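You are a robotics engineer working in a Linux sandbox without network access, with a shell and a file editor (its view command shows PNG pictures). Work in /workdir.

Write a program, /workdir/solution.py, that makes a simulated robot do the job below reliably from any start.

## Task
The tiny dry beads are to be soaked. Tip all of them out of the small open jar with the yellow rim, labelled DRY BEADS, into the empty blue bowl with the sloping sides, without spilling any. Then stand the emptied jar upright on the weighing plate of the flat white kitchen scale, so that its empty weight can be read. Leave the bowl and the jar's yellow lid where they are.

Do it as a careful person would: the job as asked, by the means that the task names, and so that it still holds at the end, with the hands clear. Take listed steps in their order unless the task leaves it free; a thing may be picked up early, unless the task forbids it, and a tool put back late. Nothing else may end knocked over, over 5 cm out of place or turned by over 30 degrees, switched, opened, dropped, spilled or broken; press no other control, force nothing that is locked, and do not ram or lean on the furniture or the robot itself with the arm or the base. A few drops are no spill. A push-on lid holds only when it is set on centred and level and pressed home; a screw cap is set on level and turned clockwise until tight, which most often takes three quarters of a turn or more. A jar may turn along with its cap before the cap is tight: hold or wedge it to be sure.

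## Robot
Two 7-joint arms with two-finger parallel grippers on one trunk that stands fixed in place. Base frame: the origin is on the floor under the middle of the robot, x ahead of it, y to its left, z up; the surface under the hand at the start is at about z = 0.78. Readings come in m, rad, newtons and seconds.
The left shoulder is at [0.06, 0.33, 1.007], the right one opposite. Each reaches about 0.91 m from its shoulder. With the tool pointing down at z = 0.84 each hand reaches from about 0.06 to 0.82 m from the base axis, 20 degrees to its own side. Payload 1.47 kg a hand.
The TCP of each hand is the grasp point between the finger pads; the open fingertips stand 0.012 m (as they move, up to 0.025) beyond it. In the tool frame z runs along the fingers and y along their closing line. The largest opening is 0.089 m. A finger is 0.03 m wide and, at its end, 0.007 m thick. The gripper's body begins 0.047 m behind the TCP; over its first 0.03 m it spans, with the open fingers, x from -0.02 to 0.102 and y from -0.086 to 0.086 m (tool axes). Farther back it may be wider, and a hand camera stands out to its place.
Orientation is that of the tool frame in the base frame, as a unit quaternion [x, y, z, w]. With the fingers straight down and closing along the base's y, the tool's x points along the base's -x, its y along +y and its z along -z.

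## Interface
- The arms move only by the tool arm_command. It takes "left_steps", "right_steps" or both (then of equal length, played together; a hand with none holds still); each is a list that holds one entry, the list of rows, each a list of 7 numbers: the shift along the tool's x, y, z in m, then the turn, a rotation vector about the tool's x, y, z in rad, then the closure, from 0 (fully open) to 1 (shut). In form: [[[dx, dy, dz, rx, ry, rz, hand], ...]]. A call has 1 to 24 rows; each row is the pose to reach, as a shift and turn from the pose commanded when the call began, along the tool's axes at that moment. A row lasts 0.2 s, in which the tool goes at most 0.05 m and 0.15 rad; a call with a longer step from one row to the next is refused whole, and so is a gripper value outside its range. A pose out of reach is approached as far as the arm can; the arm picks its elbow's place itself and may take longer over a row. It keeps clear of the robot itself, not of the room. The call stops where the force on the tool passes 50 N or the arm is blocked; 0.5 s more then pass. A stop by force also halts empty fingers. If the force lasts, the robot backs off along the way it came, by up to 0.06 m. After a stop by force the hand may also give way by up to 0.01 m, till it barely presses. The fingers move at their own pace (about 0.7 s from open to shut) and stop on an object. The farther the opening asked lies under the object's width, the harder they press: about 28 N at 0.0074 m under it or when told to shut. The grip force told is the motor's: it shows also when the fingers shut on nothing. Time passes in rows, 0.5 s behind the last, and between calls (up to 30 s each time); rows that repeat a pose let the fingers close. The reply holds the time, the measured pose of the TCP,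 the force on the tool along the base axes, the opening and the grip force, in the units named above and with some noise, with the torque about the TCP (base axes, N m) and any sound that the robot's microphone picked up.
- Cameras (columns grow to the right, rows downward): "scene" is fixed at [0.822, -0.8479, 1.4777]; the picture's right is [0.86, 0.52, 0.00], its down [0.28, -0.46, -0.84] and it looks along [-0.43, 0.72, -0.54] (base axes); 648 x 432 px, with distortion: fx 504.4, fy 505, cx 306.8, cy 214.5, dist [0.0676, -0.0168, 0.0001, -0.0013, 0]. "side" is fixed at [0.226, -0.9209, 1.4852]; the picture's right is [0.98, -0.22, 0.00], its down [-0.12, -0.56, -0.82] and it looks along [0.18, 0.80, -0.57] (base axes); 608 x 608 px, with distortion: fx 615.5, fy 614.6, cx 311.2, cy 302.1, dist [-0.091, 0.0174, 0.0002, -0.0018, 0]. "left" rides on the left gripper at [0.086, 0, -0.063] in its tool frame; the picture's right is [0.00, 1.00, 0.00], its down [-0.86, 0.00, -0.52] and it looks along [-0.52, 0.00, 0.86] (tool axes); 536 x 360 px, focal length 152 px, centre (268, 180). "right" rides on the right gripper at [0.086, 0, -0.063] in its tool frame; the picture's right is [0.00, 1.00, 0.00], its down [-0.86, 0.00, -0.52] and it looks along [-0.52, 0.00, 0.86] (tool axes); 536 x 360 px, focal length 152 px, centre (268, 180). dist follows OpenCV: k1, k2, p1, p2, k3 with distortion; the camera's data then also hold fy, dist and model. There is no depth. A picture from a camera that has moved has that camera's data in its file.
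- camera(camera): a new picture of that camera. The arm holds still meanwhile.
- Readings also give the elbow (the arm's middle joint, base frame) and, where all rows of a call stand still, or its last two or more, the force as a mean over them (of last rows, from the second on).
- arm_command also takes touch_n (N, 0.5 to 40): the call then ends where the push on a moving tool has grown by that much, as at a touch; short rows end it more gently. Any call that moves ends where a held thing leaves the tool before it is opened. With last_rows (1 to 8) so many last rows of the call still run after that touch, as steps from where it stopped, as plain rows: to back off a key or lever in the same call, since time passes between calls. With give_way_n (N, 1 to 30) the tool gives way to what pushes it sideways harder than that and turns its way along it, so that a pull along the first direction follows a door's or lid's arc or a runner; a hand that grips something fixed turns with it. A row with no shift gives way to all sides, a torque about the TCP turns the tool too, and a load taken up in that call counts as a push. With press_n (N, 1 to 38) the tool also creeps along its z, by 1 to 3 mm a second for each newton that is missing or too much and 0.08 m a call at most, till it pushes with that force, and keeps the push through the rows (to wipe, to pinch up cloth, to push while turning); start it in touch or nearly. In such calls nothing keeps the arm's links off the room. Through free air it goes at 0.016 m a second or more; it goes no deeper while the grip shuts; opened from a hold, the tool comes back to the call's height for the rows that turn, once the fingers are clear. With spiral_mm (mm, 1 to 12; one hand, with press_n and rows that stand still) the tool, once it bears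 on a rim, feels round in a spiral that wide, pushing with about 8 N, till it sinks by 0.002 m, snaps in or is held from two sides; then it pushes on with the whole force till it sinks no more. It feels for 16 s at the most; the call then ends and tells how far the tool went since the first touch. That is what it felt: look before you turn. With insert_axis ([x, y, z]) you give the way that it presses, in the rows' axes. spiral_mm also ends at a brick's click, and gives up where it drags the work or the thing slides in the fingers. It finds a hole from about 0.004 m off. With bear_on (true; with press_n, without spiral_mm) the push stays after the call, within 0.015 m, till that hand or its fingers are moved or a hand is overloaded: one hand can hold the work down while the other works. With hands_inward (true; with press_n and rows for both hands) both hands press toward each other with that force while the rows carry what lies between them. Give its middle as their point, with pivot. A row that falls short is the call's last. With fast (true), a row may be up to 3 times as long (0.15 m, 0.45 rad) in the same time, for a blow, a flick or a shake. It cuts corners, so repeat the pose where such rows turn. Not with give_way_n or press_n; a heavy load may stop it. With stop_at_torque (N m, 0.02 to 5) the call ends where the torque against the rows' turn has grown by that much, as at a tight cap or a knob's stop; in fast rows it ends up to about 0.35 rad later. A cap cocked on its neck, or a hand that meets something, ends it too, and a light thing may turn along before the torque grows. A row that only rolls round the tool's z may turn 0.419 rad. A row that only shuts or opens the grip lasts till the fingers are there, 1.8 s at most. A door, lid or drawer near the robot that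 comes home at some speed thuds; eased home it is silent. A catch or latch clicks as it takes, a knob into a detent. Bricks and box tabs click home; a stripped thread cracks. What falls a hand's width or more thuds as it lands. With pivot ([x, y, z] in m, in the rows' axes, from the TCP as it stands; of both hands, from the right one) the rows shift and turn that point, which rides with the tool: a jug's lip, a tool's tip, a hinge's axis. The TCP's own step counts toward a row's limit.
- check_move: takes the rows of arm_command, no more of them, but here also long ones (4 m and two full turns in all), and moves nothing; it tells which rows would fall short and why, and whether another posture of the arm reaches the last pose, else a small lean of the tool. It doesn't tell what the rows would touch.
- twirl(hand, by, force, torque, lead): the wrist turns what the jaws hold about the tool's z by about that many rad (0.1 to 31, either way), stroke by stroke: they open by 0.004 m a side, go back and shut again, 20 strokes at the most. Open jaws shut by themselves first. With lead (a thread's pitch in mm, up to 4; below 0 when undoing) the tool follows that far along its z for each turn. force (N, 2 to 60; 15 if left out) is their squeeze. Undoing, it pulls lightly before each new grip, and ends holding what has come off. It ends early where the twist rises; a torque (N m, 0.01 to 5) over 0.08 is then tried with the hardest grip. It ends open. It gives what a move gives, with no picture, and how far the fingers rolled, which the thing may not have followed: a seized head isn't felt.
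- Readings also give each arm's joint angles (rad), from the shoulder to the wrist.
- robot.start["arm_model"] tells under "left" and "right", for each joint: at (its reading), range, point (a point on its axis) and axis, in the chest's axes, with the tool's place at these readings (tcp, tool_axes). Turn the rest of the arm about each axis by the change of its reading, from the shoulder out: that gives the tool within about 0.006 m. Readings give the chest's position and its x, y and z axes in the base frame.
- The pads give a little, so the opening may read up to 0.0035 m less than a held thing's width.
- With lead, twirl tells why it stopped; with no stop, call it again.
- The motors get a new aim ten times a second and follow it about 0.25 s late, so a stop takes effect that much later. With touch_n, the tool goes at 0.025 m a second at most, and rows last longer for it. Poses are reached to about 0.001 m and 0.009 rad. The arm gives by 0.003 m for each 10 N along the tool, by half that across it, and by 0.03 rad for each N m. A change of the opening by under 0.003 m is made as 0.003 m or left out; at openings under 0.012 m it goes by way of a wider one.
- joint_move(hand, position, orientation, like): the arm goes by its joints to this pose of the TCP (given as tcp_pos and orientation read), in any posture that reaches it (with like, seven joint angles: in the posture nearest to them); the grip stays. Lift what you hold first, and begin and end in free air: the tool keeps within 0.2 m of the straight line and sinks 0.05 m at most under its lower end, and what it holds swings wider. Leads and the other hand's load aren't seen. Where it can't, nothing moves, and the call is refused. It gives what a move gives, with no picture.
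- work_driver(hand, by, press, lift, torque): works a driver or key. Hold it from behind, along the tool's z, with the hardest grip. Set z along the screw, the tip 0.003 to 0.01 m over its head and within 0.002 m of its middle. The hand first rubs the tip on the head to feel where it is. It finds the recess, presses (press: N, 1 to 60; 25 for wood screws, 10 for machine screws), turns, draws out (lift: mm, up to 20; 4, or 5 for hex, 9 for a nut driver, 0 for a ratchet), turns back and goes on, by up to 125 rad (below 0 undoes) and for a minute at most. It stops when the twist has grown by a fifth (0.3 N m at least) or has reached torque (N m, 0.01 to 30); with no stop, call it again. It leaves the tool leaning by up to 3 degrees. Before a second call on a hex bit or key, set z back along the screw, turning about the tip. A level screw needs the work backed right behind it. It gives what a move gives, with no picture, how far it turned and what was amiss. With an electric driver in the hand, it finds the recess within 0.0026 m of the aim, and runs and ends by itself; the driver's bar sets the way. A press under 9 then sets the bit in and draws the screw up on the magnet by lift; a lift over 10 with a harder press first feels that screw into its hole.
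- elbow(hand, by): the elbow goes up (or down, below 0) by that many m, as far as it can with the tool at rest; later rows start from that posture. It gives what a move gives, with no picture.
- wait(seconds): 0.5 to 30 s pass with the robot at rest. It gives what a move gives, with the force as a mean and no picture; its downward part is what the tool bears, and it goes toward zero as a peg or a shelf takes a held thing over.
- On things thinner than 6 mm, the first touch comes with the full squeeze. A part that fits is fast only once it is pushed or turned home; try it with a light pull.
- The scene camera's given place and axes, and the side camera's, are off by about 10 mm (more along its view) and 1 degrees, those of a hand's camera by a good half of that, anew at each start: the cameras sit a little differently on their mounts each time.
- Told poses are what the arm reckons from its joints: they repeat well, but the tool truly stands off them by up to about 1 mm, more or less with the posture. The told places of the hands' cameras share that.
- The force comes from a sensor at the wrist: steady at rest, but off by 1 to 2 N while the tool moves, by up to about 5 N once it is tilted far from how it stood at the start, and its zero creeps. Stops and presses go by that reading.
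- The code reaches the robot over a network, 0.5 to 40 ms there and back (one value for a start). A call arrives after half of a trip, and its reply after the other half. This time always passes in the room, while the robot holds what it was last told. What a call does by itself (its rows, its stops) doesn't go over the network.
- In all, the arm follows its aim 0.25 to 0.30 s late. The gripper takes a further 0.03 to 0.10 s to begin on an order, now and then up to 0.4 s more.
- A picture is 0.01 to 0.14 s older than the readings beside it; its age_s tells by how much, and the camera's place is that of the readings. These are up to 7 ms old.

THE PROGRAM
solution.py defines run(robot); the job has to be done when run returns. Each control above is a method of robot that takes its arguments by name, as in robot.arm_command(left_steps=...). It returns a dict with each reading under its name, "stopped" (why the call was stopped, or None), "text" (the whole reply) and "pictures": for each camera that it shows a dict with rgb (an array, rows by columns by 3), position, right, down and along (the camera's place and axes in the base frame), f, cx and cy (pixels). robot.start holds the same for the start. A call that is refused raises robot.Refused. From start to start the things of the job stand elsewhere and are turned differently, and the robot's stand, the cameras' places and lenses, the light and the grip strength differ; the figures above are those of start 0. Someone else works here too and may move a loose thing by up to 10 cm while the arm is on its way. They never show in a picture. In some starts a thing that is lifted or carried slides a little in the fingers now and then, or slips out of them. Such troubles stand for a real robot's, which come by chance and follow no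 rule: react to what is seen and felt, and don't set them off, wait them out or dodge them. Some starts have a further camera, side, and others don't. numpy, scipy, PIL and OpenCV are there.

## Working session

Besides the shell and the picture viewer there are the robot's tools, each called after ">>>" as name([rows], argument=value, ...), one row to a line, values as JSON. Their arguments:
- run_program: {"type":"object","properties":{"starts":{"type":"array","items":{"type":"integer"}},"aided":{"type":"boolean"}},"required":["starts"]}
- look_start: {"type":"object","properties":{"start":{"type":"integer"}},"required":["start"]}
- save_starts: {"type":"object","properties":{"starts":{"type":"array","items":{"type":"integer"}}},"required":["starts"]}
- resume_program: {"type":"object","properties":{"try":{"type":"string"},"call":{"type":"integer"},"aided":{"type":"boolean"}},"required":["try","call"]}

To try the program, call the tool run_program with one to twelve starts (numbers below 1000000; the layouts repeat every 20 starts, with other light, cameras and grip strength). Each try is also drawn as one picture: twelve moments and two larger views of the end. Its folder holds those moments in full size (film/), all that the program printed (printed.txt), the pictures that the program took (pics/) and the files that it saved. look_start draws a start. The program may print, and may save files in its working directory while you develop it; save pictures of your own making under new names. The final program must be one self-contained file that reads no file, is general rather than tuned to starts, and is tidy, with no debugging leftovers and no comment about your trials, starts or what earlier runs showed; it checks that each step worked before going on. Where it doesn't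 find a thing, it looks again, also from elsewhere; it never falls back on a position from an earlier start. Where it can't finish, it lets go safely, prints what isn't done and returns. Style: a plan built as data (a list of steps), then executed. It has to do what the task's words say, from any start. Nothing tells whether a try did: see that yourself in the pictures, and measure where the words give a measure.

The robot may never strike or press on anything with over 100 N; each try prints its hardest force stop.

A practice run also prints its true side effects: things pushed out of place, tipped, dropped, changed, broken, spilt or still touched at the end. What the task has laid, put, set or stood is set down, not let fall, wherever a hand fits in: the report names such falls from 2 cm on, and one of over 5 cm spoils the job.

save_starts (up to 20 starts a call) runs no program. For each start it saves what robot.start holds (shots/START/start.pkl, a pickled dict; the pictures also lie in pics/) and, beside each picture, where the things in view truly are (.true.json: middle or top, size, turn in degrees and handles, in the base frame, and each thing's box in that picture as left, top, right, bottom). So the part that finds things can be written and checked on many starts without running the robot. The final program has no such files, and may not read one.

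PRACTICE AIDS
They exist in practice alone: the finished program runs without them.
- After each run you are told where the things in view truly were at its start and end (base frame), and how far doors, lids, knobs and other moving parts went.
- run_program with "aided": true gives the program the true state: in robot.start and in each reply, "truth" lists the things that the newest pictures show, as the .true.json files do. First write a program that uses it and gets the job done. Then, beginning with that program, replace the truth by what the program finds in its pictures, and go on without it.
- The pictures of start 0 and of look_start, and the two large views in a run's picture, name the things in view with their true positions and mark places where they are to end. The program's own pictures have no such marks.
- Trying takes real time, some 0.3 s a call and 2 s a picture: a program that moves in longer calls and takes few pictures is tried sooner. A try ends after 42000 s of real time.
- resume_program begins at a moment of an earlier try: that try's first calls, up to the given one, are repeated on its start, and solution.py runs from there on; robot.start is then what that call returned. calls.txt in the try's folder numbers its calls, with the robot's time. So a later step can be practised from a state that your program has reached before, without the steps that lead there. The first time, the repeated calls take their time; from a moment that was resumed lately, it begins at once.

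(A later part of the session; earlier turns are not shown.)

View /workdir/view/scene_0.png

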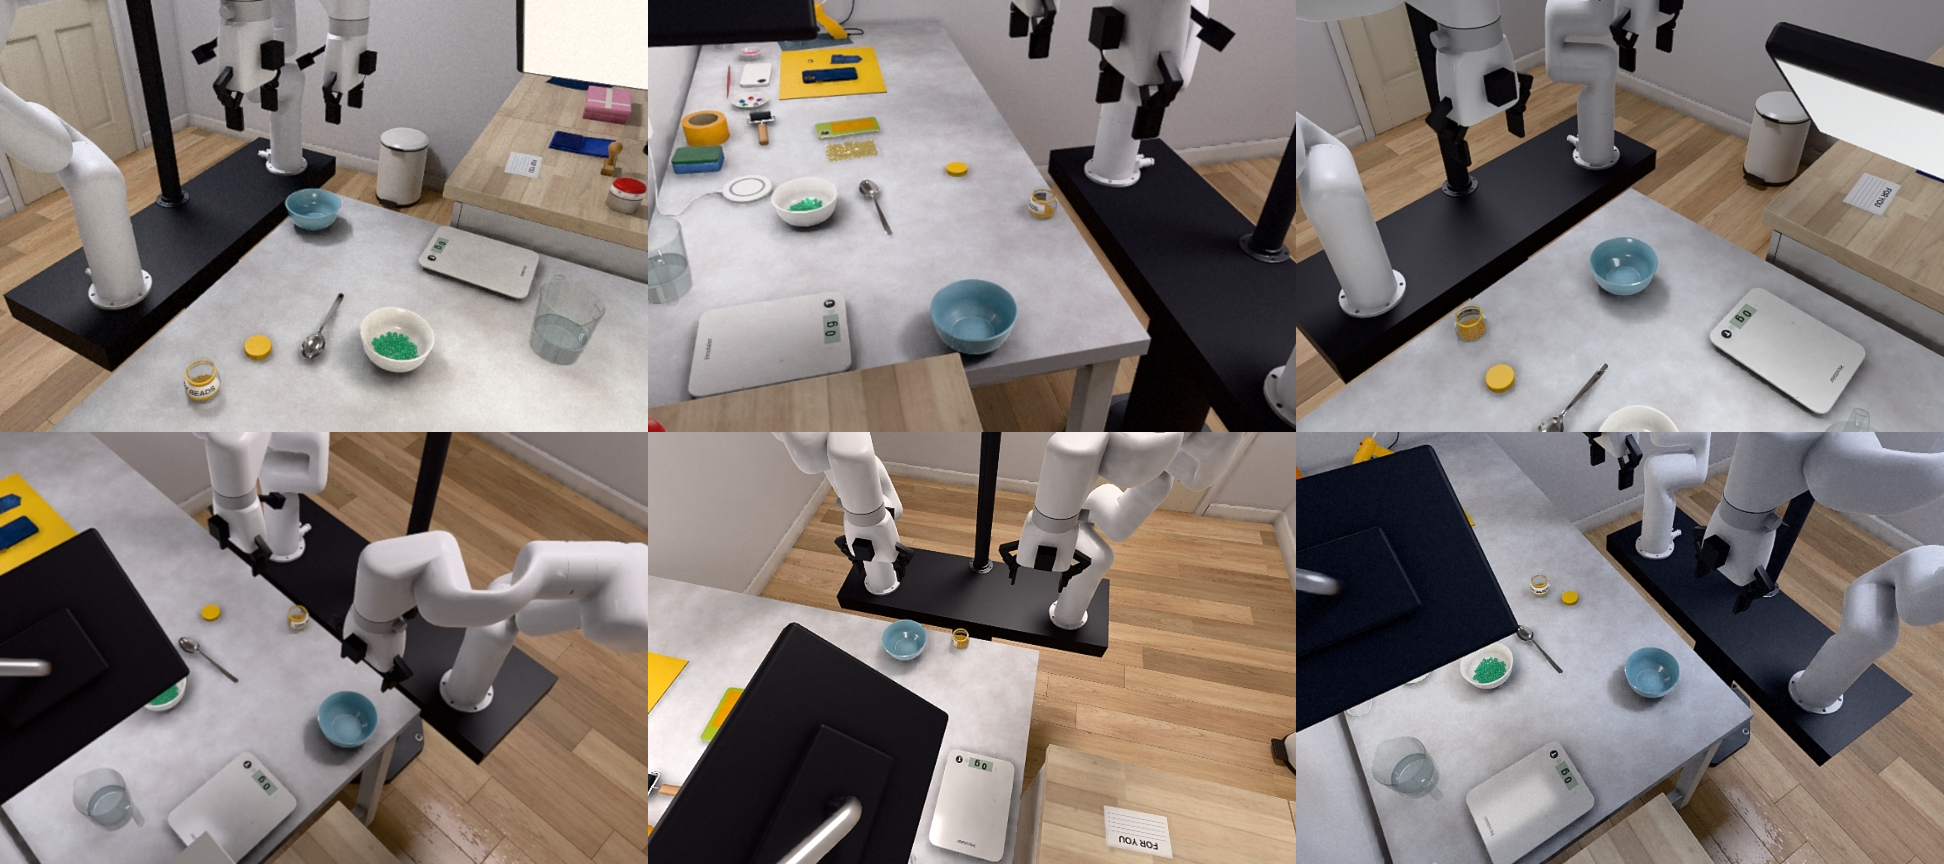

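View /workdir/view/scene_6.png

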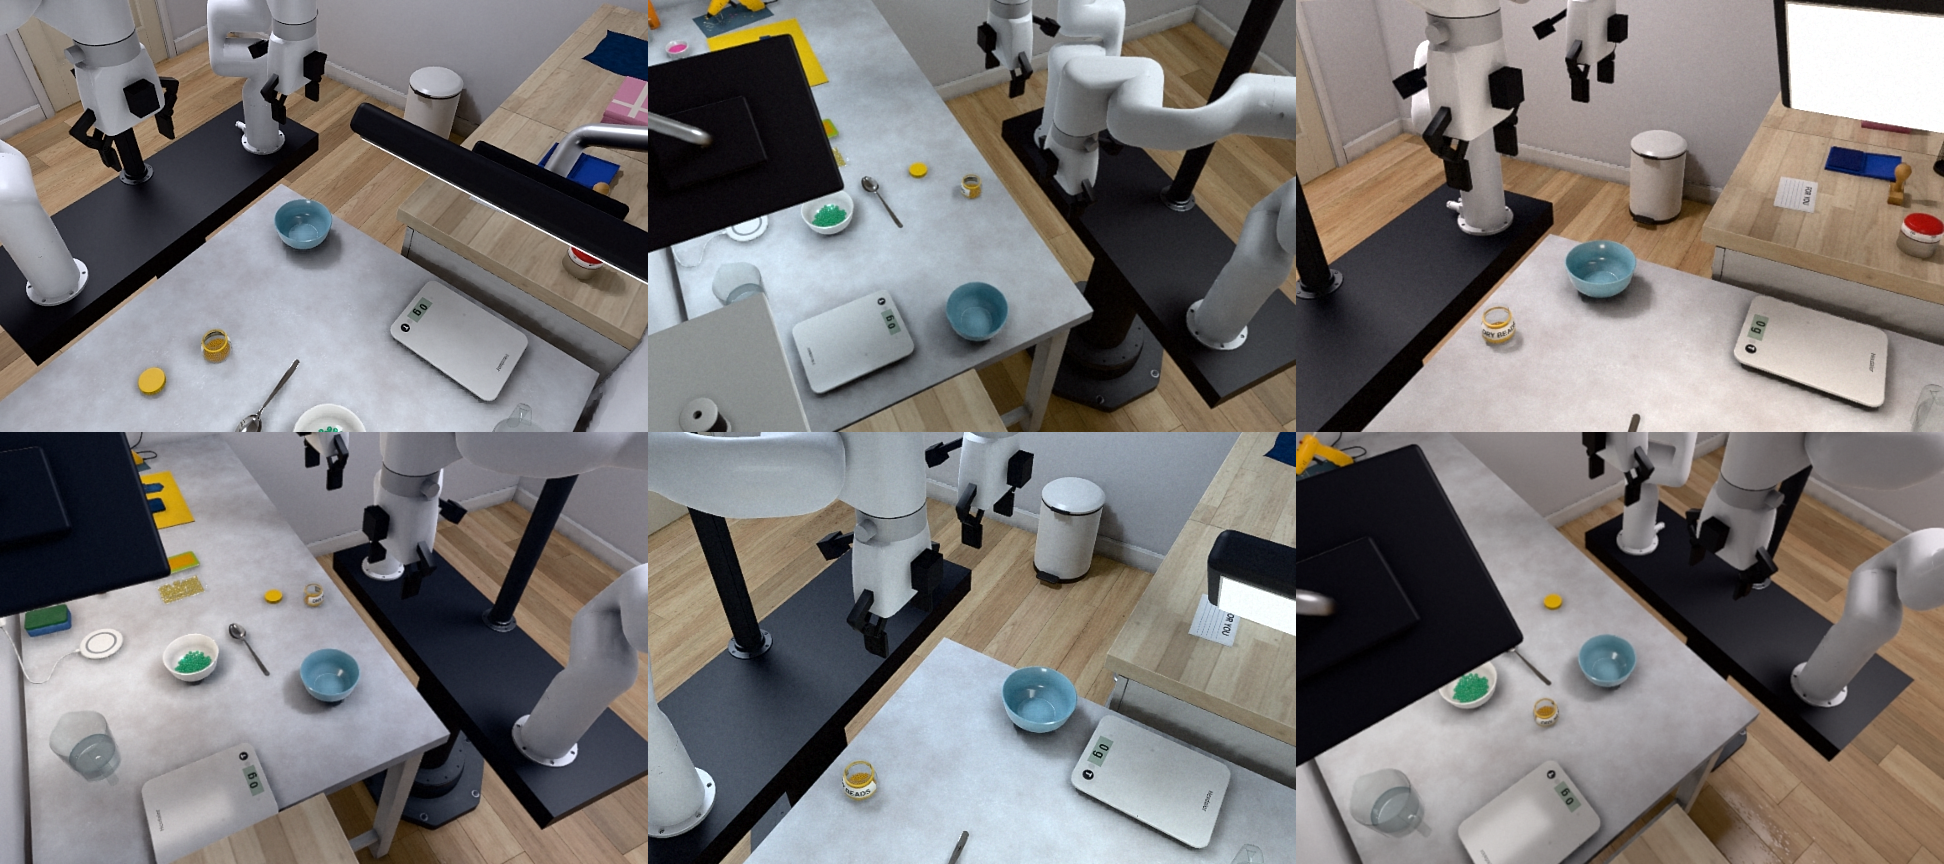

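View /workdir/view/scene_12.png

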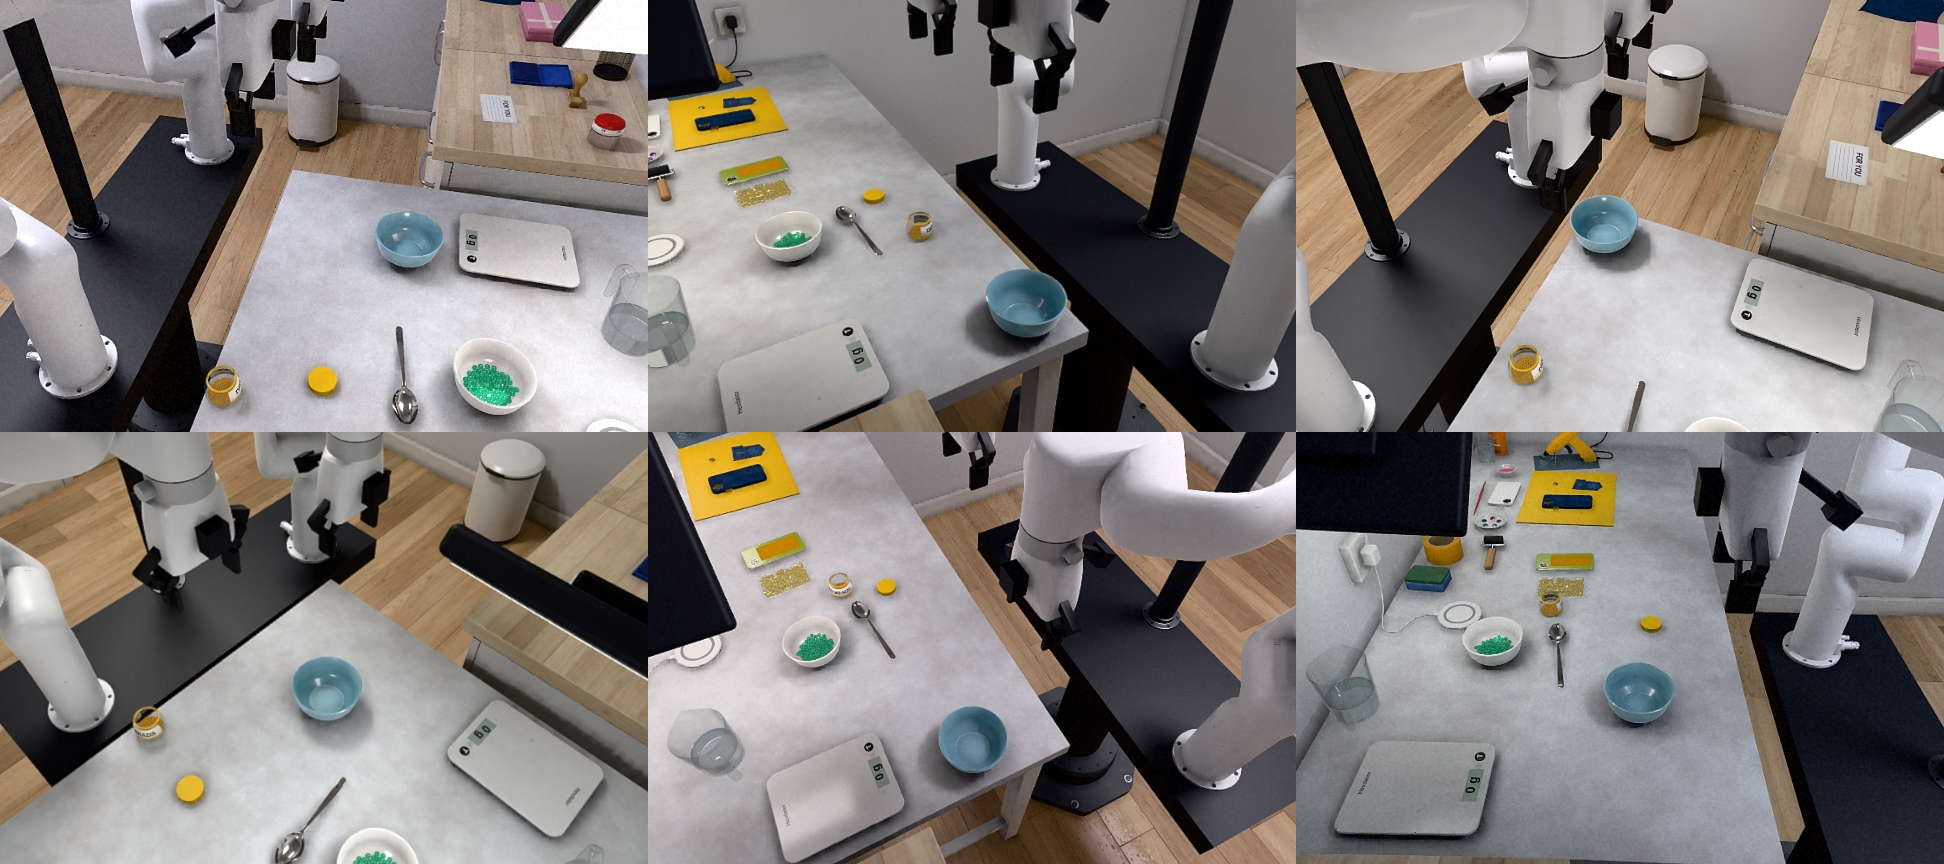

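View /workdir/view/right_0.png

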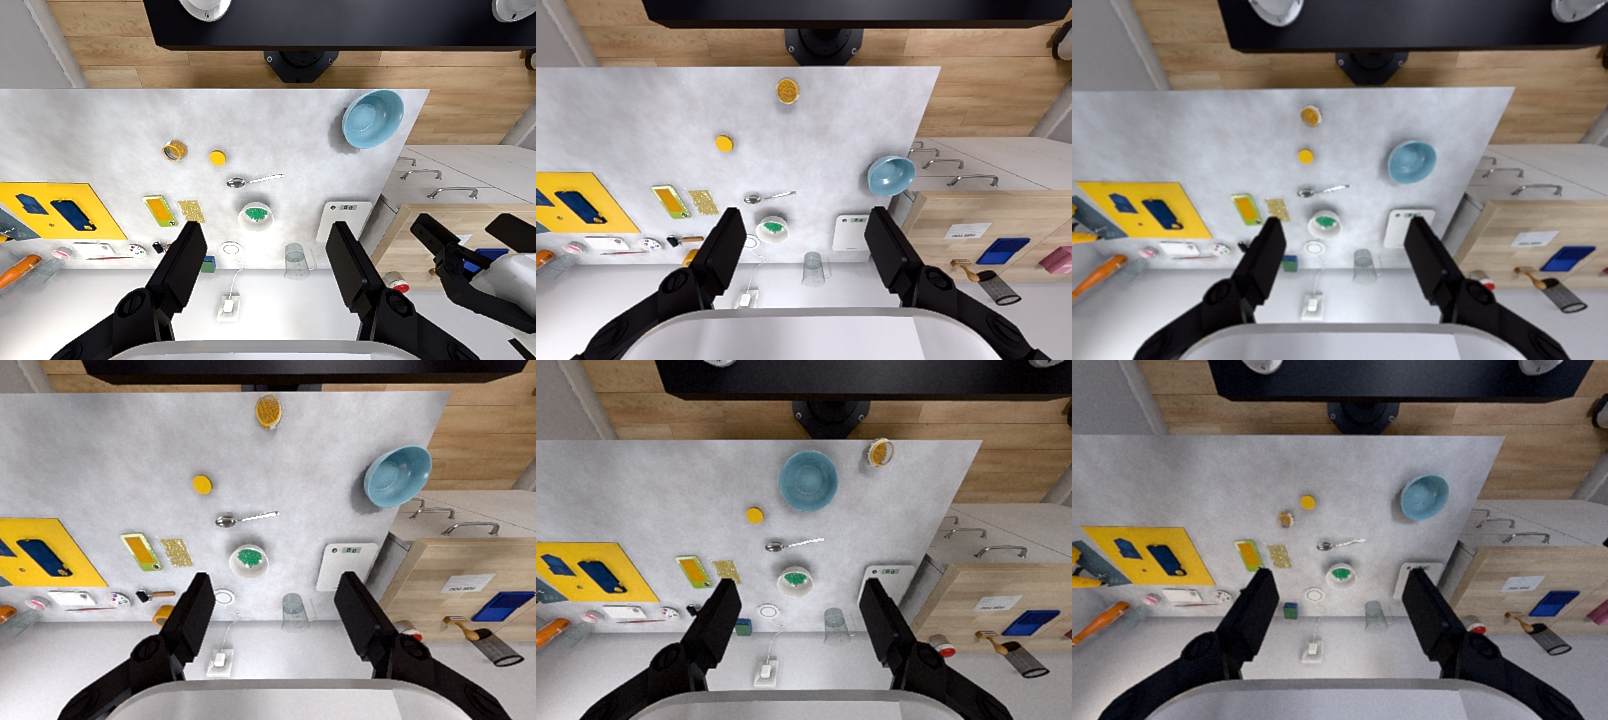

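View /workdir/view/side_0.png

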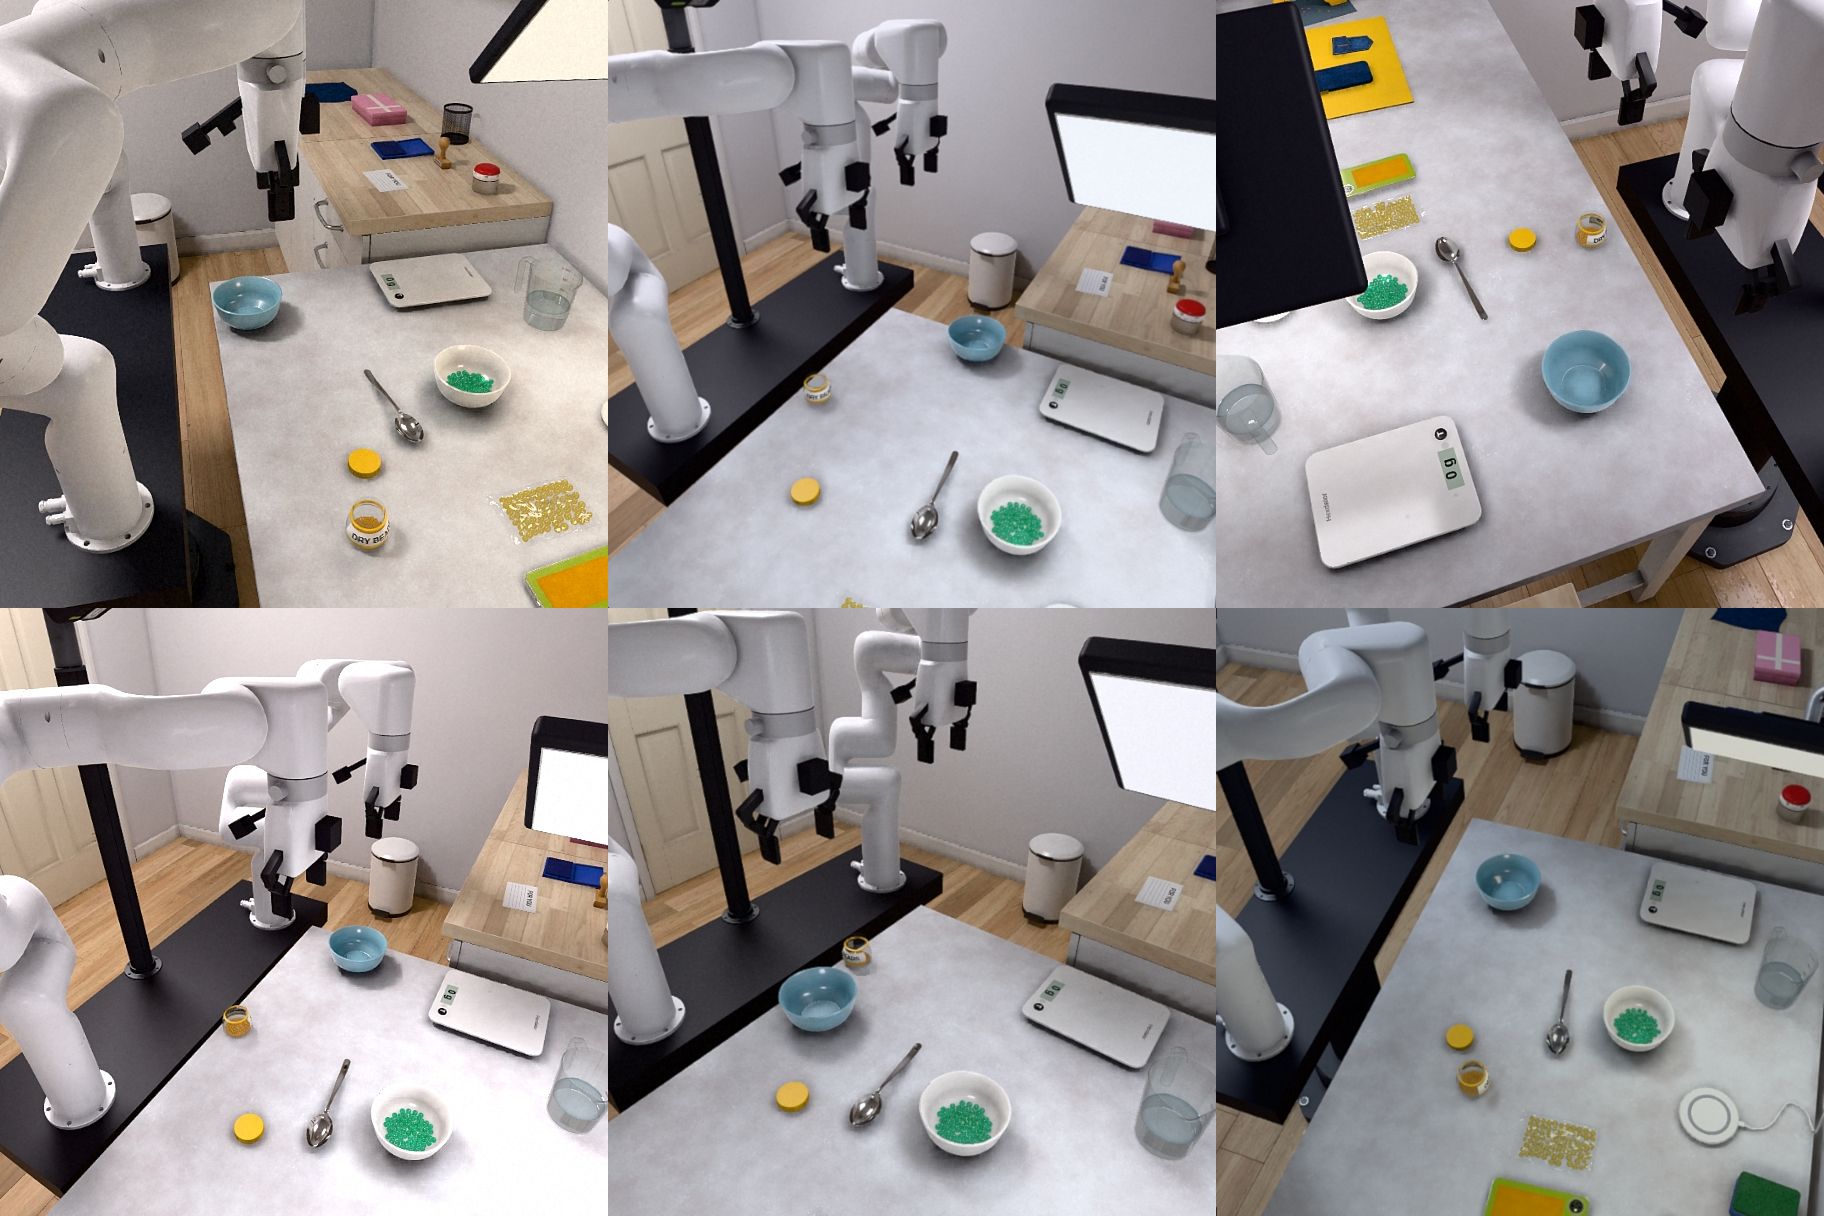

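View /workdir/view/left_12.png

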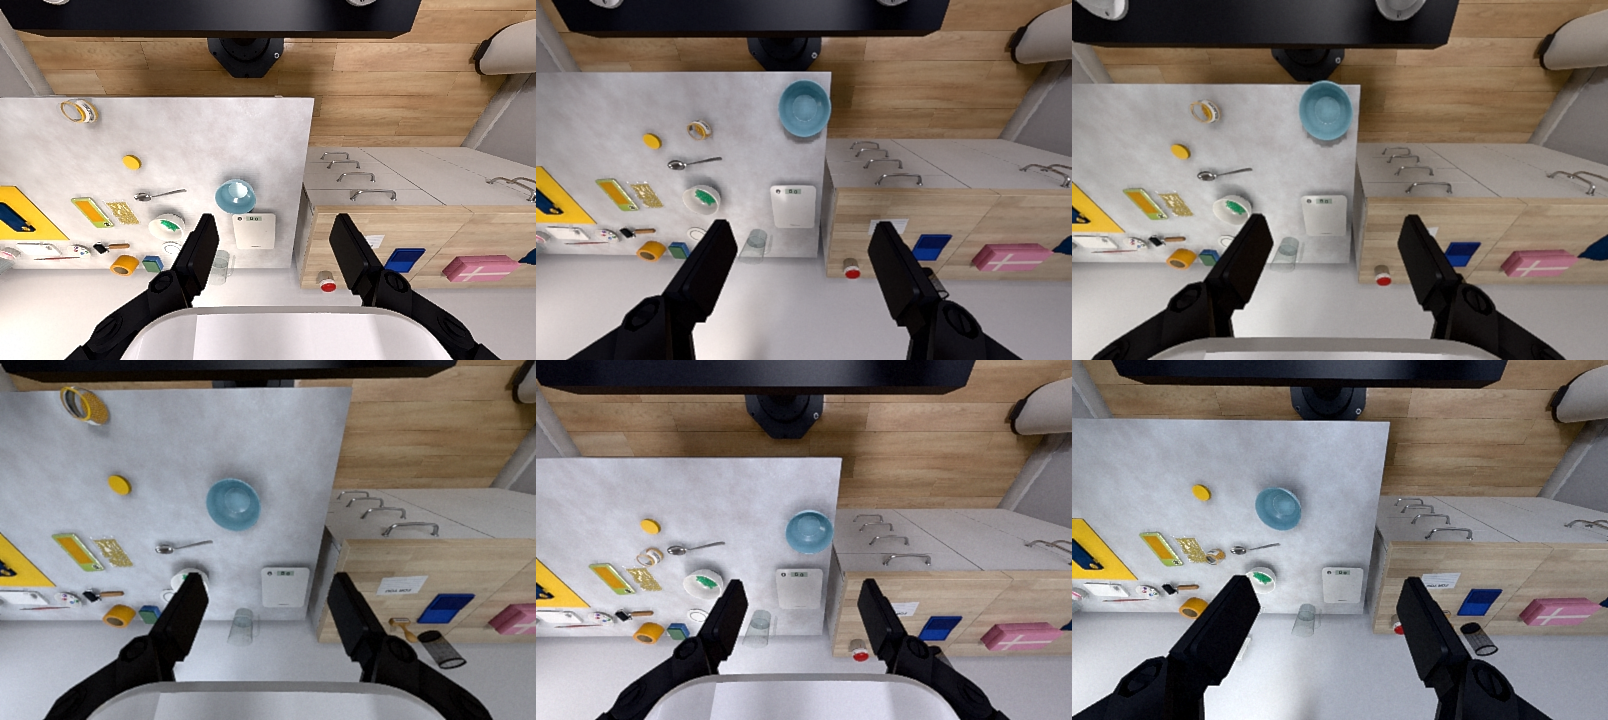

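```bash
cd /workdir; python3 -c "
import pickle,json,glob,numpy as np
from scipy.spatial.transform import Rotation as R
np.set_printoptions(precision=3,suppress=True,linewidth=200)
for i in range(20):
    s=pickle.load(open(f'shots/{i}/start.pkl','rb'))
    for h in ['right','left']:
        p=s['pictures'][h]; Rt=R.from_quat(s[h+'_orientation']).as_matrix()
        print(i,h,p['rgb'].shape,p['f'],p['cx'],p['cy'],p.get('dist'),Rt.T@(p['position']-s[h+'_tcp_pos']),Rt.T@p['along'],Rt.T@p['right'], s[h+'_joint angles'])
for i in range(20):
    s=pickle.load(open(f'shots/{i}/start.pkl','rb'))
    for h in ['scene','side']:
        p=s['pictures'][h]
        print(i,h,p['rgb'].shape,p['f'],p['position'],p['along'])
"
python3 -c "
from PIL import Image
import pickle,json
M=Image.new('RGB',(5*320,4*320))
for i in range(20):
    s=pickle.load(open(f'shots/{i}/start.pkl','rb'))
    best=None
    for c in ['scene','side']:
        for t in json.load(open(f'shots/{i}/pics/000_{c}.true.json'))['things']:
            if t['name']=='dry beads jar':
                b=t['box']
                if best is None or b[2]-b[0]>best[1][2]-best[1][0]: best=(c,b)
    c,b=best; cx,cy=(b[0]+b[2])//2,(b[1]+b[3])//2
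    M.paste(Image.fromarray(s['pictures'][c]['rgb']).crop((cx-32,cy-32,cx+32,cy+32)).resize((320,320),Image.BICUBIC),((i%5)*320,(i//5)*320))
M.save('view/jars.png')
"
```

```text
0 right (360, 536, 3) 152.2 268.0 180.0 None [ 0.086  0.    -0.063] [-0.515 -0.001  0.857] [-0.001  1.     0.   ] [1.176, -0.628, -0.456, 1.988, -0.265, 1.726, -2.384]
0 left (360, 536, 3) 152.2 268.0 180.0 None [ 0.086  0.    -0.063] [-0.517 -0.     0.856] [0.001 1.    0.001] [0.576, -0.126, 0.14, 1.829, 0.017, 1.438, -2.431]
1 right (360, 536, 3) 152.2 268.0 180.0 None [ 0.087  0.001 -0.063] [-0.517  0.001  0.856] [0.003 1.    0.001] [0.932, -0.323, -0.271, 1.827, -0.082, 1.628, -2.47]
1 left (360, 536, 3) 152.2 268.0 180.0 None [ 0.086  0.    -0.063] [-0.517  0.002  0.856] [ 0.003  1.    -0.001] [1.051, -0.485, -0.379, 1.888, -0.175, 1.709, -2.452]
2 right (360, 536, 3) 152.2 268.0 180.0 None [ 0.087  0.    -0.063] [-0.517  0.     0.856] [-0.001  1.    -0.001] [1.211, -0.576, -0.473, 1.916, -0.255, 1.744, -2.379]
2 left (360, 536, 3) 152.2 268.0 180.0 None [ 0.086  0.    -0.063] [-0.517 -0.     0.856] [-0.001  1.    -0.001] [0.951, -0.286, -0.29, 1.649, -0.082, 1.768, -2.482]
3 right (360, 536, 3) 152.2 268.0 180.0 None [ 0.086  0.    -0.063] [-0.517 -0.001  0.856] [-0.001  1.     0.   ] [0.681, -0.195, -0.014, 1.761, -0.003, 1.578, -2.473]
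3 left (360, 536, 3) 152.2 268.0 180.0 None [ 0.083  0.    -0.058] [-0.517  0.001  0.856] [ 0.     1.    -0.001] [1.272, -0.714, -0.675, 2.051, -0.426, 1.674, -2.461]
4 right (360, 536, 3) 152.2 268.0 180.0 None [ 0.086  0.    -0.063] [-0.515 -0.002  0.857] [-0.     1.     0.002] [1.08, -0.499, -0.403, 1.995, -0.185, 1.609, -2.428]
4 left (360, 536, 3) 152.2 268.0 180.0 None [ 0.086  0.    -0.063] [-0.516  0.     0.857] [0.001 1.    0.   ] [0.96, -0.478, -0.319, 1.859, -0.148, 1.744, -2.492]
5 right (360, 536, 3) 152.2 268.0 180.0 None [ 0.086  0.    -0.063] [-0.517 -0.002  0.856] [0.    1.    0.002] [1.127, -0.347, -0.421, 1.644, -0.143, 1.813, -2.447]
5 left (360, 536, 3) 152.2 268.0 180.0 None [ 0.086  0.    -0.063] [-0.517 -0.002  0.856] [0.001 1.    0.003] [0.944, -0.48, -0.311, 1.932, -0.143, 1.672, -2.489]
6 right (360, 536, 3) 152.2 268.0 180.0 None [ 0.086  0.    -0.063] [-0.518  0.001  0.855] [ 0.002  1.    -0.   ] [1.166, -0.529, -0.44, 1.806, -0.223, 1.819, -2.419]
6 left (360, 536, 3) 152.2 268.0 180.0 None [ 0.086  0.    -0.063] [-0.517  0.001  0.856] [ 0.002  1.    -0.001] [0.932, -0.372, -0.279, 1.981, -0.099, 1.52, -2.464]
7 right (360, 536, 3) 152.2 268.0 180.0 None [ 0.087  0.    -0.063] [-0.517  0.001  0.856] [0.001 1.    0.   ] [1.134, -0.361, -0.424, 1.696, -0.15, 1.775, -2.436]
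7 left (360, 536, 3) 152.2 268.0 180.0 None [ 0.086  0.    -0.063] [-0.517 -0.001  0.856] [0.    1.    0.001] [0.946, -0.304, -0.271, 1.922, -0.082, 1.515, -2.449]
8 right (360, 536, 3) 152.2 268.0 180.0 None [ 0.086  0.    -0.063] [-0.517  0.     0.856] [ 0.  1. -0.] [0.606, -0.147, 0.07, 1.644, 0.01, 1.642, -2.466]
8 left (360, 536, 3) 152.2 268.0 180.0 None [ 0.086  0.    -0.063] [-0.517  0.001  0.856] [ 0.001  1.    -0.   ] [1.148, -0.745, -0.595, 2.037, -0.396, 1.744, -2.527]
9 right (360, 536, 3) 152.2 268.0 180.0 None [ 0.086  0.    -0.062] [-0.516 -0.001  0.857] [0.001 1.    0.002] [1.222, -0.515, -0.476, 1.833, -0.232, 1.768, -2.389]
9 left (360, 536, 3) 152.2 268.0 180.0 None [ 0.087  0.    -0.063] [-0.516 -0.001  0.857] [0.001 1.    0.002] [0.81, -0.311, -0.175, 1.806, -0.054, 1.644, -2.501]
10 right (360, 536, 3) 152.2 268.0 180.0 None [ 0.086  0.    -0.063] [-0.518  0.     0.855] [-0.001  1.    -0.001] [0.932, -0.3, -0.258, 1.883, -0.075, 1.55, -2.456]
10 left (360, 536, 3) 152.2 268.0 180.0 None [ 0.086  0.    -0.063] [-0.518 -0.     0.855] [-0.001  1.    -0.   ] [1.197, -0.436, -0.475, 1.937, -0.194, 1.597, -2.386]
11 right (360, 536, 3) 152.2 268.0 180.0 None [ 0.086  0.    -0.063] [-0.517 -0.001  0.856] [-0.001  1.     0.   ] [0.586, -0.108, 0.07, 1.442, 0.007, 1.808, -2.484]
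11 left (360, 536, 3) 152.2 268.0 180.0 None [ 0.086  0.001 -0.063] [-0.517  0.     0.856] [-0.     1.    -0.001] [1.051, -0.438, -0.374, 1.857, -0.157, 1.696, -2.452]
12 right (360, 536, 3) 152.2 268.0 180.0 None [ 0.086  0.    -0.063] [-0.518  0.001  0.856] [-0.001  1.    -0.001] [1.154, -0.449, -0.436, 1.738, -0.19, 1.81, -2.431]
12 left (360, 536, 3) 152.2 268.0 180.0 None [ 0.086  0.    -0.063] [-0.518  0.001  0.855] [ 0.     1.    -0.002] [0.963, -0.351, -0.298, 1.824, -0.099, 1.655, -2.468]
13 right (360, 536, 3) 152.2 268.0 180.0 None [ 0.086  0.    -0.063] [-0.517 -0.001  0.856] [-0.001  1.     0.001] [1.229, -0.421, -0.485, 1.756, -0.194, 1.758, -2.4]
13 left (360, 536, 3) 152.2 268.0 180.0 None [ 0.086  0.    -0.063] [-0.517  0.     0.856] [-0.001  1.    -0.001] [1.154, -0.325, -0.436, 1.651, -0.138, 1.785, -2.435]
14 right (360, 536, 3) 152.2 268.0 180.0 None [ 0.086 -0.    -0.063] [-0.517 -0.001  0.856] [0.002 1.    0.002] [0.775, -0.201, -0.115, 1.641, -0.024, 1.702, -2.482]
14 left (360, 536, 3) 152.2 268.0 180.0 None [ 0.086  0.001 -0.063] [-0.517 -0.     0.856] [0.002 1.    0.002] [0.949, -0.525, -0.316, 1.881, -0.162, 1.761, -2.499]
15 right (360, 536, 3) 152.2 268.0 180.0 None [ 0.086  0.    -0.063] [-0.518 -0.002  0.855] [-0.001  1.     0.001] [1.225, -0.492, -0.48, 1.805, -0.225, 1.775, -2.393]
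15 left (360, 536, 3) 152.2 268.0 180.0 None [ 0.086  0.001 -0.063] [-0.519 -0.001  0.855] [-0.002  1.     0.   ] [0.635, -0.222, 0.017, 1.812, 0.003, 1.552, -2.491]
16 right (360, 536, 3) 152.2 268.0 180.0 None [ 0.086  0.    -0.063] [-0.519 -0.001  0.855] [0.    1.    0.001] [1.232, -0.457, -0.482, 1.724, -0.213, 1.822, -2.403]
16 left (360, 536, 3) 152.2 268.0 180.0 None [ 0.086  0.    -0.063] [-0.518 -0.     0.855] [0.002 1.    0.001] [0.778, -0.281, -0.131, 1.861, -0.037, 1.56, -2.489]
17 right (360, 536, 3) 152.2 268.0 180.0 None [ 0.086  0.    -0.063] [-0.517  0.     0.856] [-0.     1.    -0.001] [1.227, -0.508, -0.469, 1.724, -0.232, 1.869, -2.403]
17 left (360, 536, 3) 152.2 268.0 180.0 None [ 0.086  0.    -0.063] [-0.519  0.     0.855] [0.001 1.    0.001] [0.621, -0.094, 0.051, 1.44, 0.003, 1.796, -2.47]
18 right (360, 536, 3) 152.2 268.0 180.0 None [ 0.086 -0.    -0.063] [-0.517  0.001  0.856] [-0.001  1.    -0.001] [1.154, -0.646, -0.454, 2.072, -0.269, 1.663, -2.384]
18 left (360, 536, 3) 152.2 268.0 180.0 None [ 0.086  0.    -0.063] [-0.518  0.     0.855] [-0.001  1.    -0.001] [0.728, -0.209, -0.073, 1.676, -0.016, 1.676, -2.489]
19 right (360, 536, 3) 152.2 268.0 180.0 None [ 0.086  0.    -0.063] [-0.517  0.001  0.856] [ 0.001  1.    -0.001] [1.18, -0.71, -0.466, 2.091, -0.298, 1.7, -2.363]
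19 left (360, 536, 3) 152.2 268.0 180.0 None [ 0.086  0.    -0.063] [-0.517  0.001  0.856] [ 0.001  1.    -0.   ] [1.157, -0.337, -0.438, 1.665, -0.145, 1.782, -2.433]
0 scene (432, 648, 3) 504.4 [ 0.822 -0.848  1.478] [-0.433  0.721 -0.542]
0 side (608, 608, 3) 615.5 [ 0.226 -0.921  1.485] [ 0.177  0.802 -0.571]
1 scene (432, 648, 3) 600.6 [0.712 0.768 1.476] [-0.194 -0.802 -0.565]
1 side (608, 608, 3) 479.5 [ 0.843 -0.682  1.477] [-0.416  0.731 -0.541]
2 scene (432, 648, 3) 553.3 [ 0.911 -0.565  1.592] [-0.506  0.55  -0.664]
2 side (608, 608, 3) 670.0 [0.687 0.446 1.687] [-0.19  -0.548 -0.815]
3 scene (432, 648, 3) 600.6 [0.861 0.602 2.018] [-0.387 -0.416 -0.823]
3 side (608, 608, 3) 486.7 [ 0.68  -0.586  1.501] [-0.397  0.728 -0.559]
4 scene (432, 648, 3) 371.5 [0.914 0.143 1.733] [-0.523 -0.122 -0.844]
4 side (608, 608, 3) 541.9 [ 0.898 -0.603  1.453] [-0.52   0.667 -0.534]
5 scene (432, 648, 3) 418.9 [0.8   0.47  1.669] [-0.325 -0.493 -0.807]
5 side (608, 608, 3) 734.7 [ 0.741 -0.848  1.93 ] [-0.201  0.616 -0.762]
6 scene (432, 648, 3) 499.9 [ 0.908 -0.478  1.663] [-0.443  0.52  -0.73 ]
6 side (608, 608, 3) 738.8 [ 0.473 -0.82   1.948] [ 0.035  0.629 -0.776]
7 scene (432, 648, 3) 600.6 [0.866 0.672 1.944] [-0.275 -0.564 -0.779]
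7 side (608, 608, 3) 730.3 [-0.003  0.565  1.944] [ 0.345 -0.49  -0.8  ]
8 scene (432, 648, 3) 569.4 [ 0.781 -0.583  1.494] [-0.359  0.751 -0.554]
8 side (608, 608, 3) 674.1 [0.717 0.69  1.656] [-0.177 -0.644 -0.744]
9 scene (432, 648, 3) 454.5 [0.736 0.576 1.615] [-0.285 -0.6   -0.748]
9 side (608, 608, 3) 520.9 [ 0.433 -0.66   1.618] [-0.064  0.682 -0.729]
10 scene (432, 648, 3) 600.6 [ 0.704 -0.533  1.614] [-0.352  0.595 -0.723]
10 side (608, 608, 3) 636.7 [0.673 0.708 1.45 ] [-0.216 -0.786 -0.579]
11 scene (432, 648, 3) 454.4 [0.856 0.464 1.692] [-0.364 -0.456 -0.812]
11 side (608, 608, 3) 559.6 [ 0.874 -0.558  1.414] [-0.419  0.751 -0.51 ]
12 scene (432, 648, 3) 567.6 [ 0.565 -0.807  1.603] [-0.162  0.722 -0.673]
12 side (608, 608, 3) 639.6 [0.674 0.544 1.602] [-0.134 -0.684 -0.717]
13 scene (432, 648, 3) 537.4 [0.738 0.667 1.45 ] [-0.378 -0.73  -0.57 ]
13 side (608, 608, 3) 579.9 [ 0.926 -0.524  1.45 ] [-0.575  0.6   -0.556]
14 scene (432, 648, 3) 575.7 [ 0.62  -0.547  1.627] [-0.293  0.653 -0.698]
14 side (608, 608, 3) 558.1 [0.723 0.635 1.539] [-0.365 -0.636 -0.68 ]
15 scene (432, 648, 3) 569.9 [ 0.846 -0.468  1.729] [-0.446  0.444 -0.777]
15 side (608, 608, 3) 738.8 [ 0.425 -0.874  1.996] [ 0.03   0.603 -0.797]
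16 scene (432, 648, 3) 471.8 [0.656 0.438 1.672] [-0.249 -0.521 -0.817]
16 side (608, 608, 3) 557.7 [ 0.856 -0.621  1.632] [-0.375  0.554 -0.743]
17 scene (432, 648, 3) 506.9 [0.523 0.562 1.534] [ 0.021 -0.744 -0.668]
17 side (608, 608, 3) 604.8 [ 0.342 -0.798  1.534] [ 0.165  0.739 -0.653]
18 scene (432, 648, 3) 449.1 [ 0.588 -0.762  1.605] [-0.204  0.683 -0.701]
18 side (608, 608, 3) 568.2 [0.641 0.527 1.6  ] [-0.213 -0.657 -0.723]
19 scene (432, 648, 3) 448.1 [0.53  0.532 1.678] [ 0.002 -0.627 -0.779]
19 side (608, 608, 3) 517.2 [ 0.51  -0.733  1.678] [-0.091  0.644 -0.76 ]
```

View /workdir/view/jars.png

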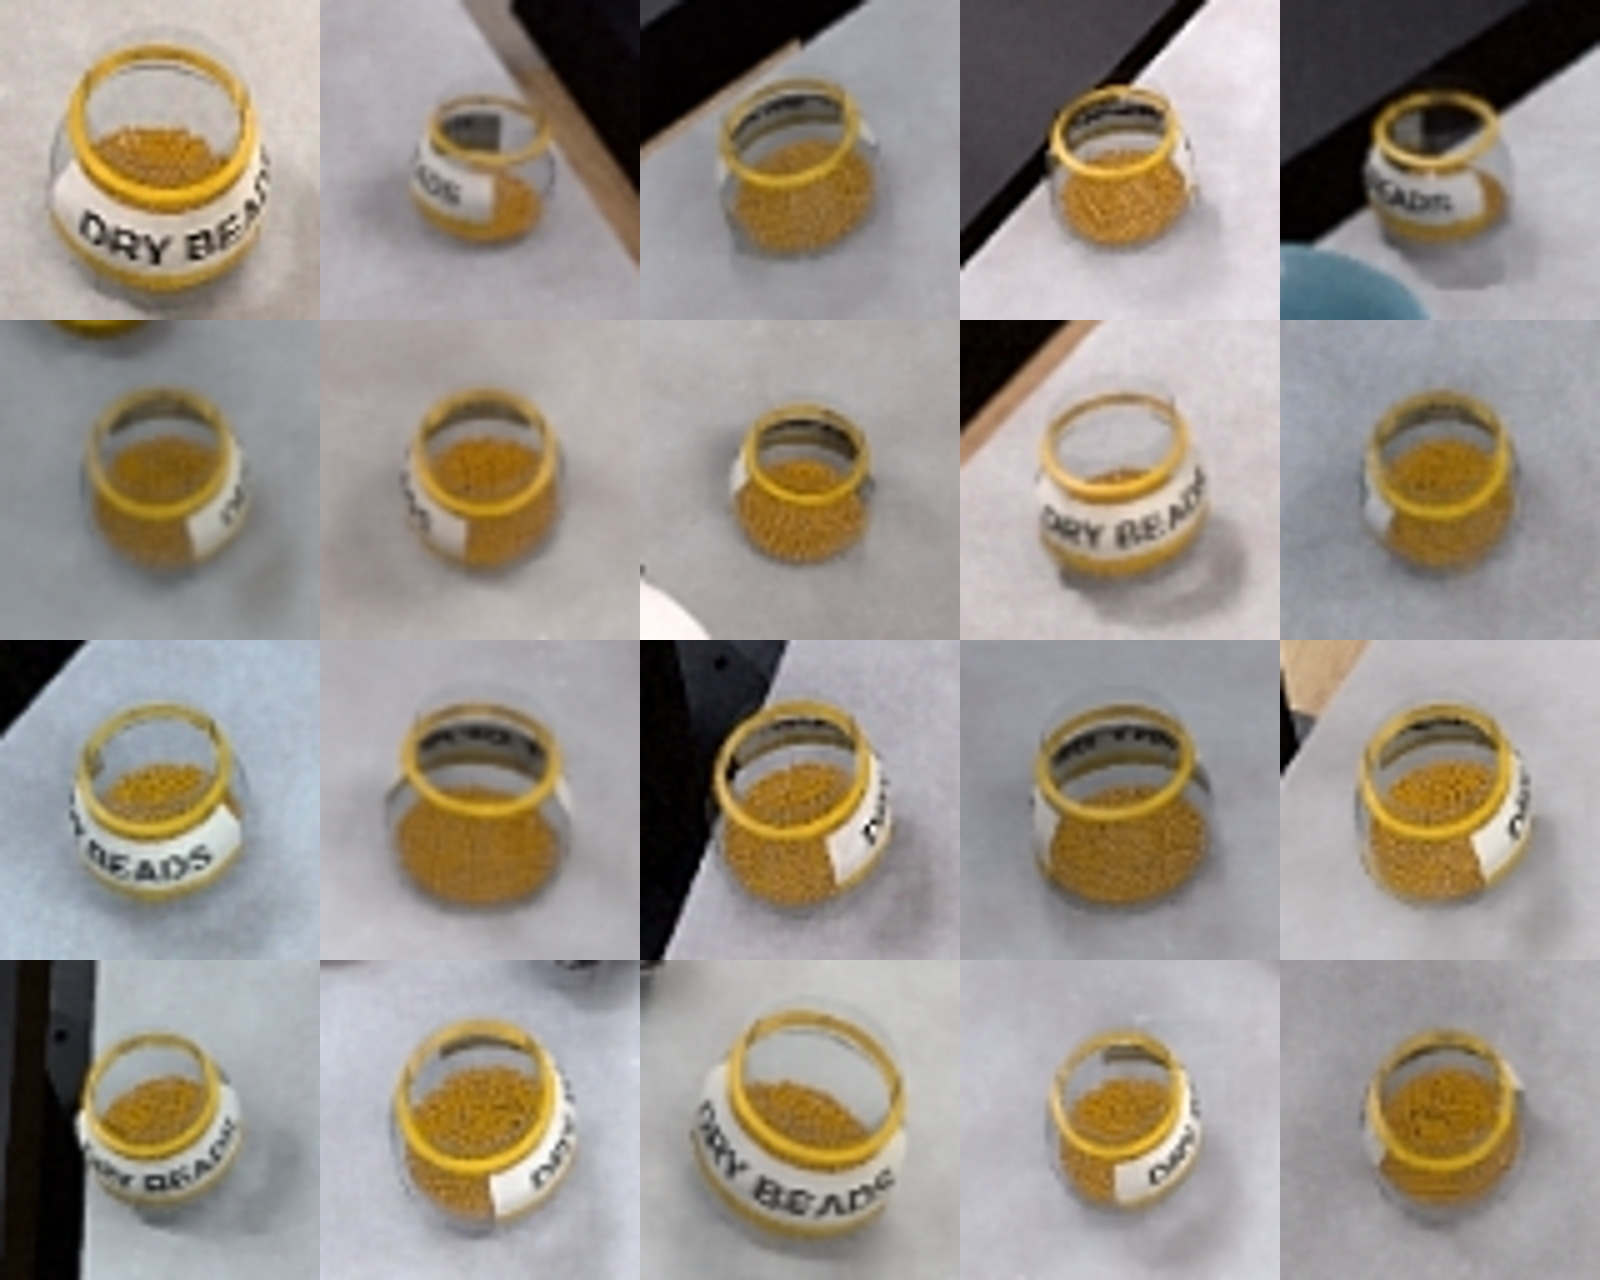

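```bash
mkdir -p /workdir/dev && cd /workdir && cat > dev/base.py <<'EOF'
import numpy as np, pickle
from scipy.spatial.transform import Rotation as Rot
np.set_printoptions(precision=4, suppress=True, linewidth=200)
DOWN = np.diag([-1.0, 1.0, -1.0])
def rot(axis, a):
    return Rot.from_rotvec(np.asarray(axis, float) * a).as_matrix()
def lean(az, beta):
    """tool leaning by beta from straight down, pointing toward azimuth az, camera below"""
    return rot([0, 0, 1], az) @ rot([0, 1, 0], -beta) @ DOWN
class Bot:
    def __init__(s, robot):
        s.r = robot; s.last = robot.start; s.grip = {'left': 0.0, 'right': 0.0}; s.log = []
    def pose(s, h):
        return np.array(s.last[h + '_tcp_pos']), Rot.from_quat(s.last[h + '_orientation']).as_matrix()
    def rows(s, h, poses, g):
        p0, R0 = s.pose(h)
        return [[*map(float, R0.T @ (p - p0)), *map(float, Rot.from_matrix(R0.T @ R).as_rotvec()), float(g)] for p, R in poses]
    def play(s, h, poses, **kw):
        for i in range(0, len(poses), 18):
            s.last = s.r.arm_command(**{h + '_steps': [s.rows(h, poses[i:i + 18], s.grip[h])]}, **kw)
            if s.last['stopped']:
                print('stopped', s.last['stopped']); break
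        return s.last
    def line(s, h, p, R=None, step=0.04, turn=0.12, **kw):
        p0, R0 = s.pose(h); R = R0 if R is None else R; p = np.array(p, float)
        w = Rot.from_matrix(R @ R0.T).as_rotvec()
        n = max(1, int(np.ceil(max(np.linalg.norm(p - p0) / step, np.linalg.norm(w) / turn))))
        return s.play(h, [(p0 + (p - p0) * k / n, rot(w, k / n) @ R0) for k in range(1, n + 1)], **kw)
    def close(s, h, g):
        s.grip[h] = g
        s.last = s.r.arm_command(**{h + '_steps': [[[0, 0, 0, 0, 0, 0, g]]]})
        return s.last
    def pic(s, cam, tag=''):
        r = s.r.camera(camera=cam); p = r['pictures'][cam]
        s.log.append(dict(tag=tag, cam=cam, pic=p, reply={k: v for k, v in r.items() if k != 'pictures'}, last={k: v for k, v in s.last.items() if k != 'pictures'}))
        return r
    def save(s):
        pickle.dump(s.log, open('log.pkl', 'wb'))
EOF
cat dev/base.py > solution.py; cat >> solution.py <<'EOF'
def run(robot):
    b = Bot(robot)
    h = 'right'
    r = b.line(h, [0.42, -0.05, 0.95], lean(0, 0))
    print(r['text']); print(r.keys(), list(r['pictures']))
    r = b.pic('scene'); print(r['text']); print(r.keys())
    b.close(h, 0.37)
    print(b.last['text'])
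    for beta in [0, 20, 30, 36, 42, 48, 56, 66]:
        b.line(h, [0.42, -0.05, 0.88], lean(0, np.radians(beta)))
        r = b.line(h, [0.42, -0.05, 0.78], step=0.005, touch_n=3)
        print(beta, r['right_tcp_pos'], r['right_force'], r['right_ft_torque'], r['right_gripper_width'], r['right_joint angles'], r['t'])
        if beta in (42, 66): b.pic('side'); b.pic('scene')
        b.line(h, [0.42, -0.05, 0.88])
    b.line(h, [0.42, -0.05, 0.92], lean(0, 0))
    print(robot.check_move(right_steps=[[[0, 0, -0.05, 0, 0, 0, 0], [-0.9, 0, -0.05, 0, 0, 0, 0]]]))
    for beta in [-20, -35, -50, -60, -70]:
        b.line(h, [0.42, -0.08, 0.88], lean(np.radians(-60), np.radians(beta)))
        r = b.line(h, [0.42, -0.08, 0.78], step=0.005, touch_n=3)
        print(beta, r['right_tcp_pos'], r['right_force'], r['right_ft_torque'], r['right_joint angles'], r['t'])
        if beta in (-50, -70): b.pic('side'); b.pic('scene')
        b.line(h, [0.42, -0.08, 0.88])
    b.save()
EOF
```

```text
(no output)
```

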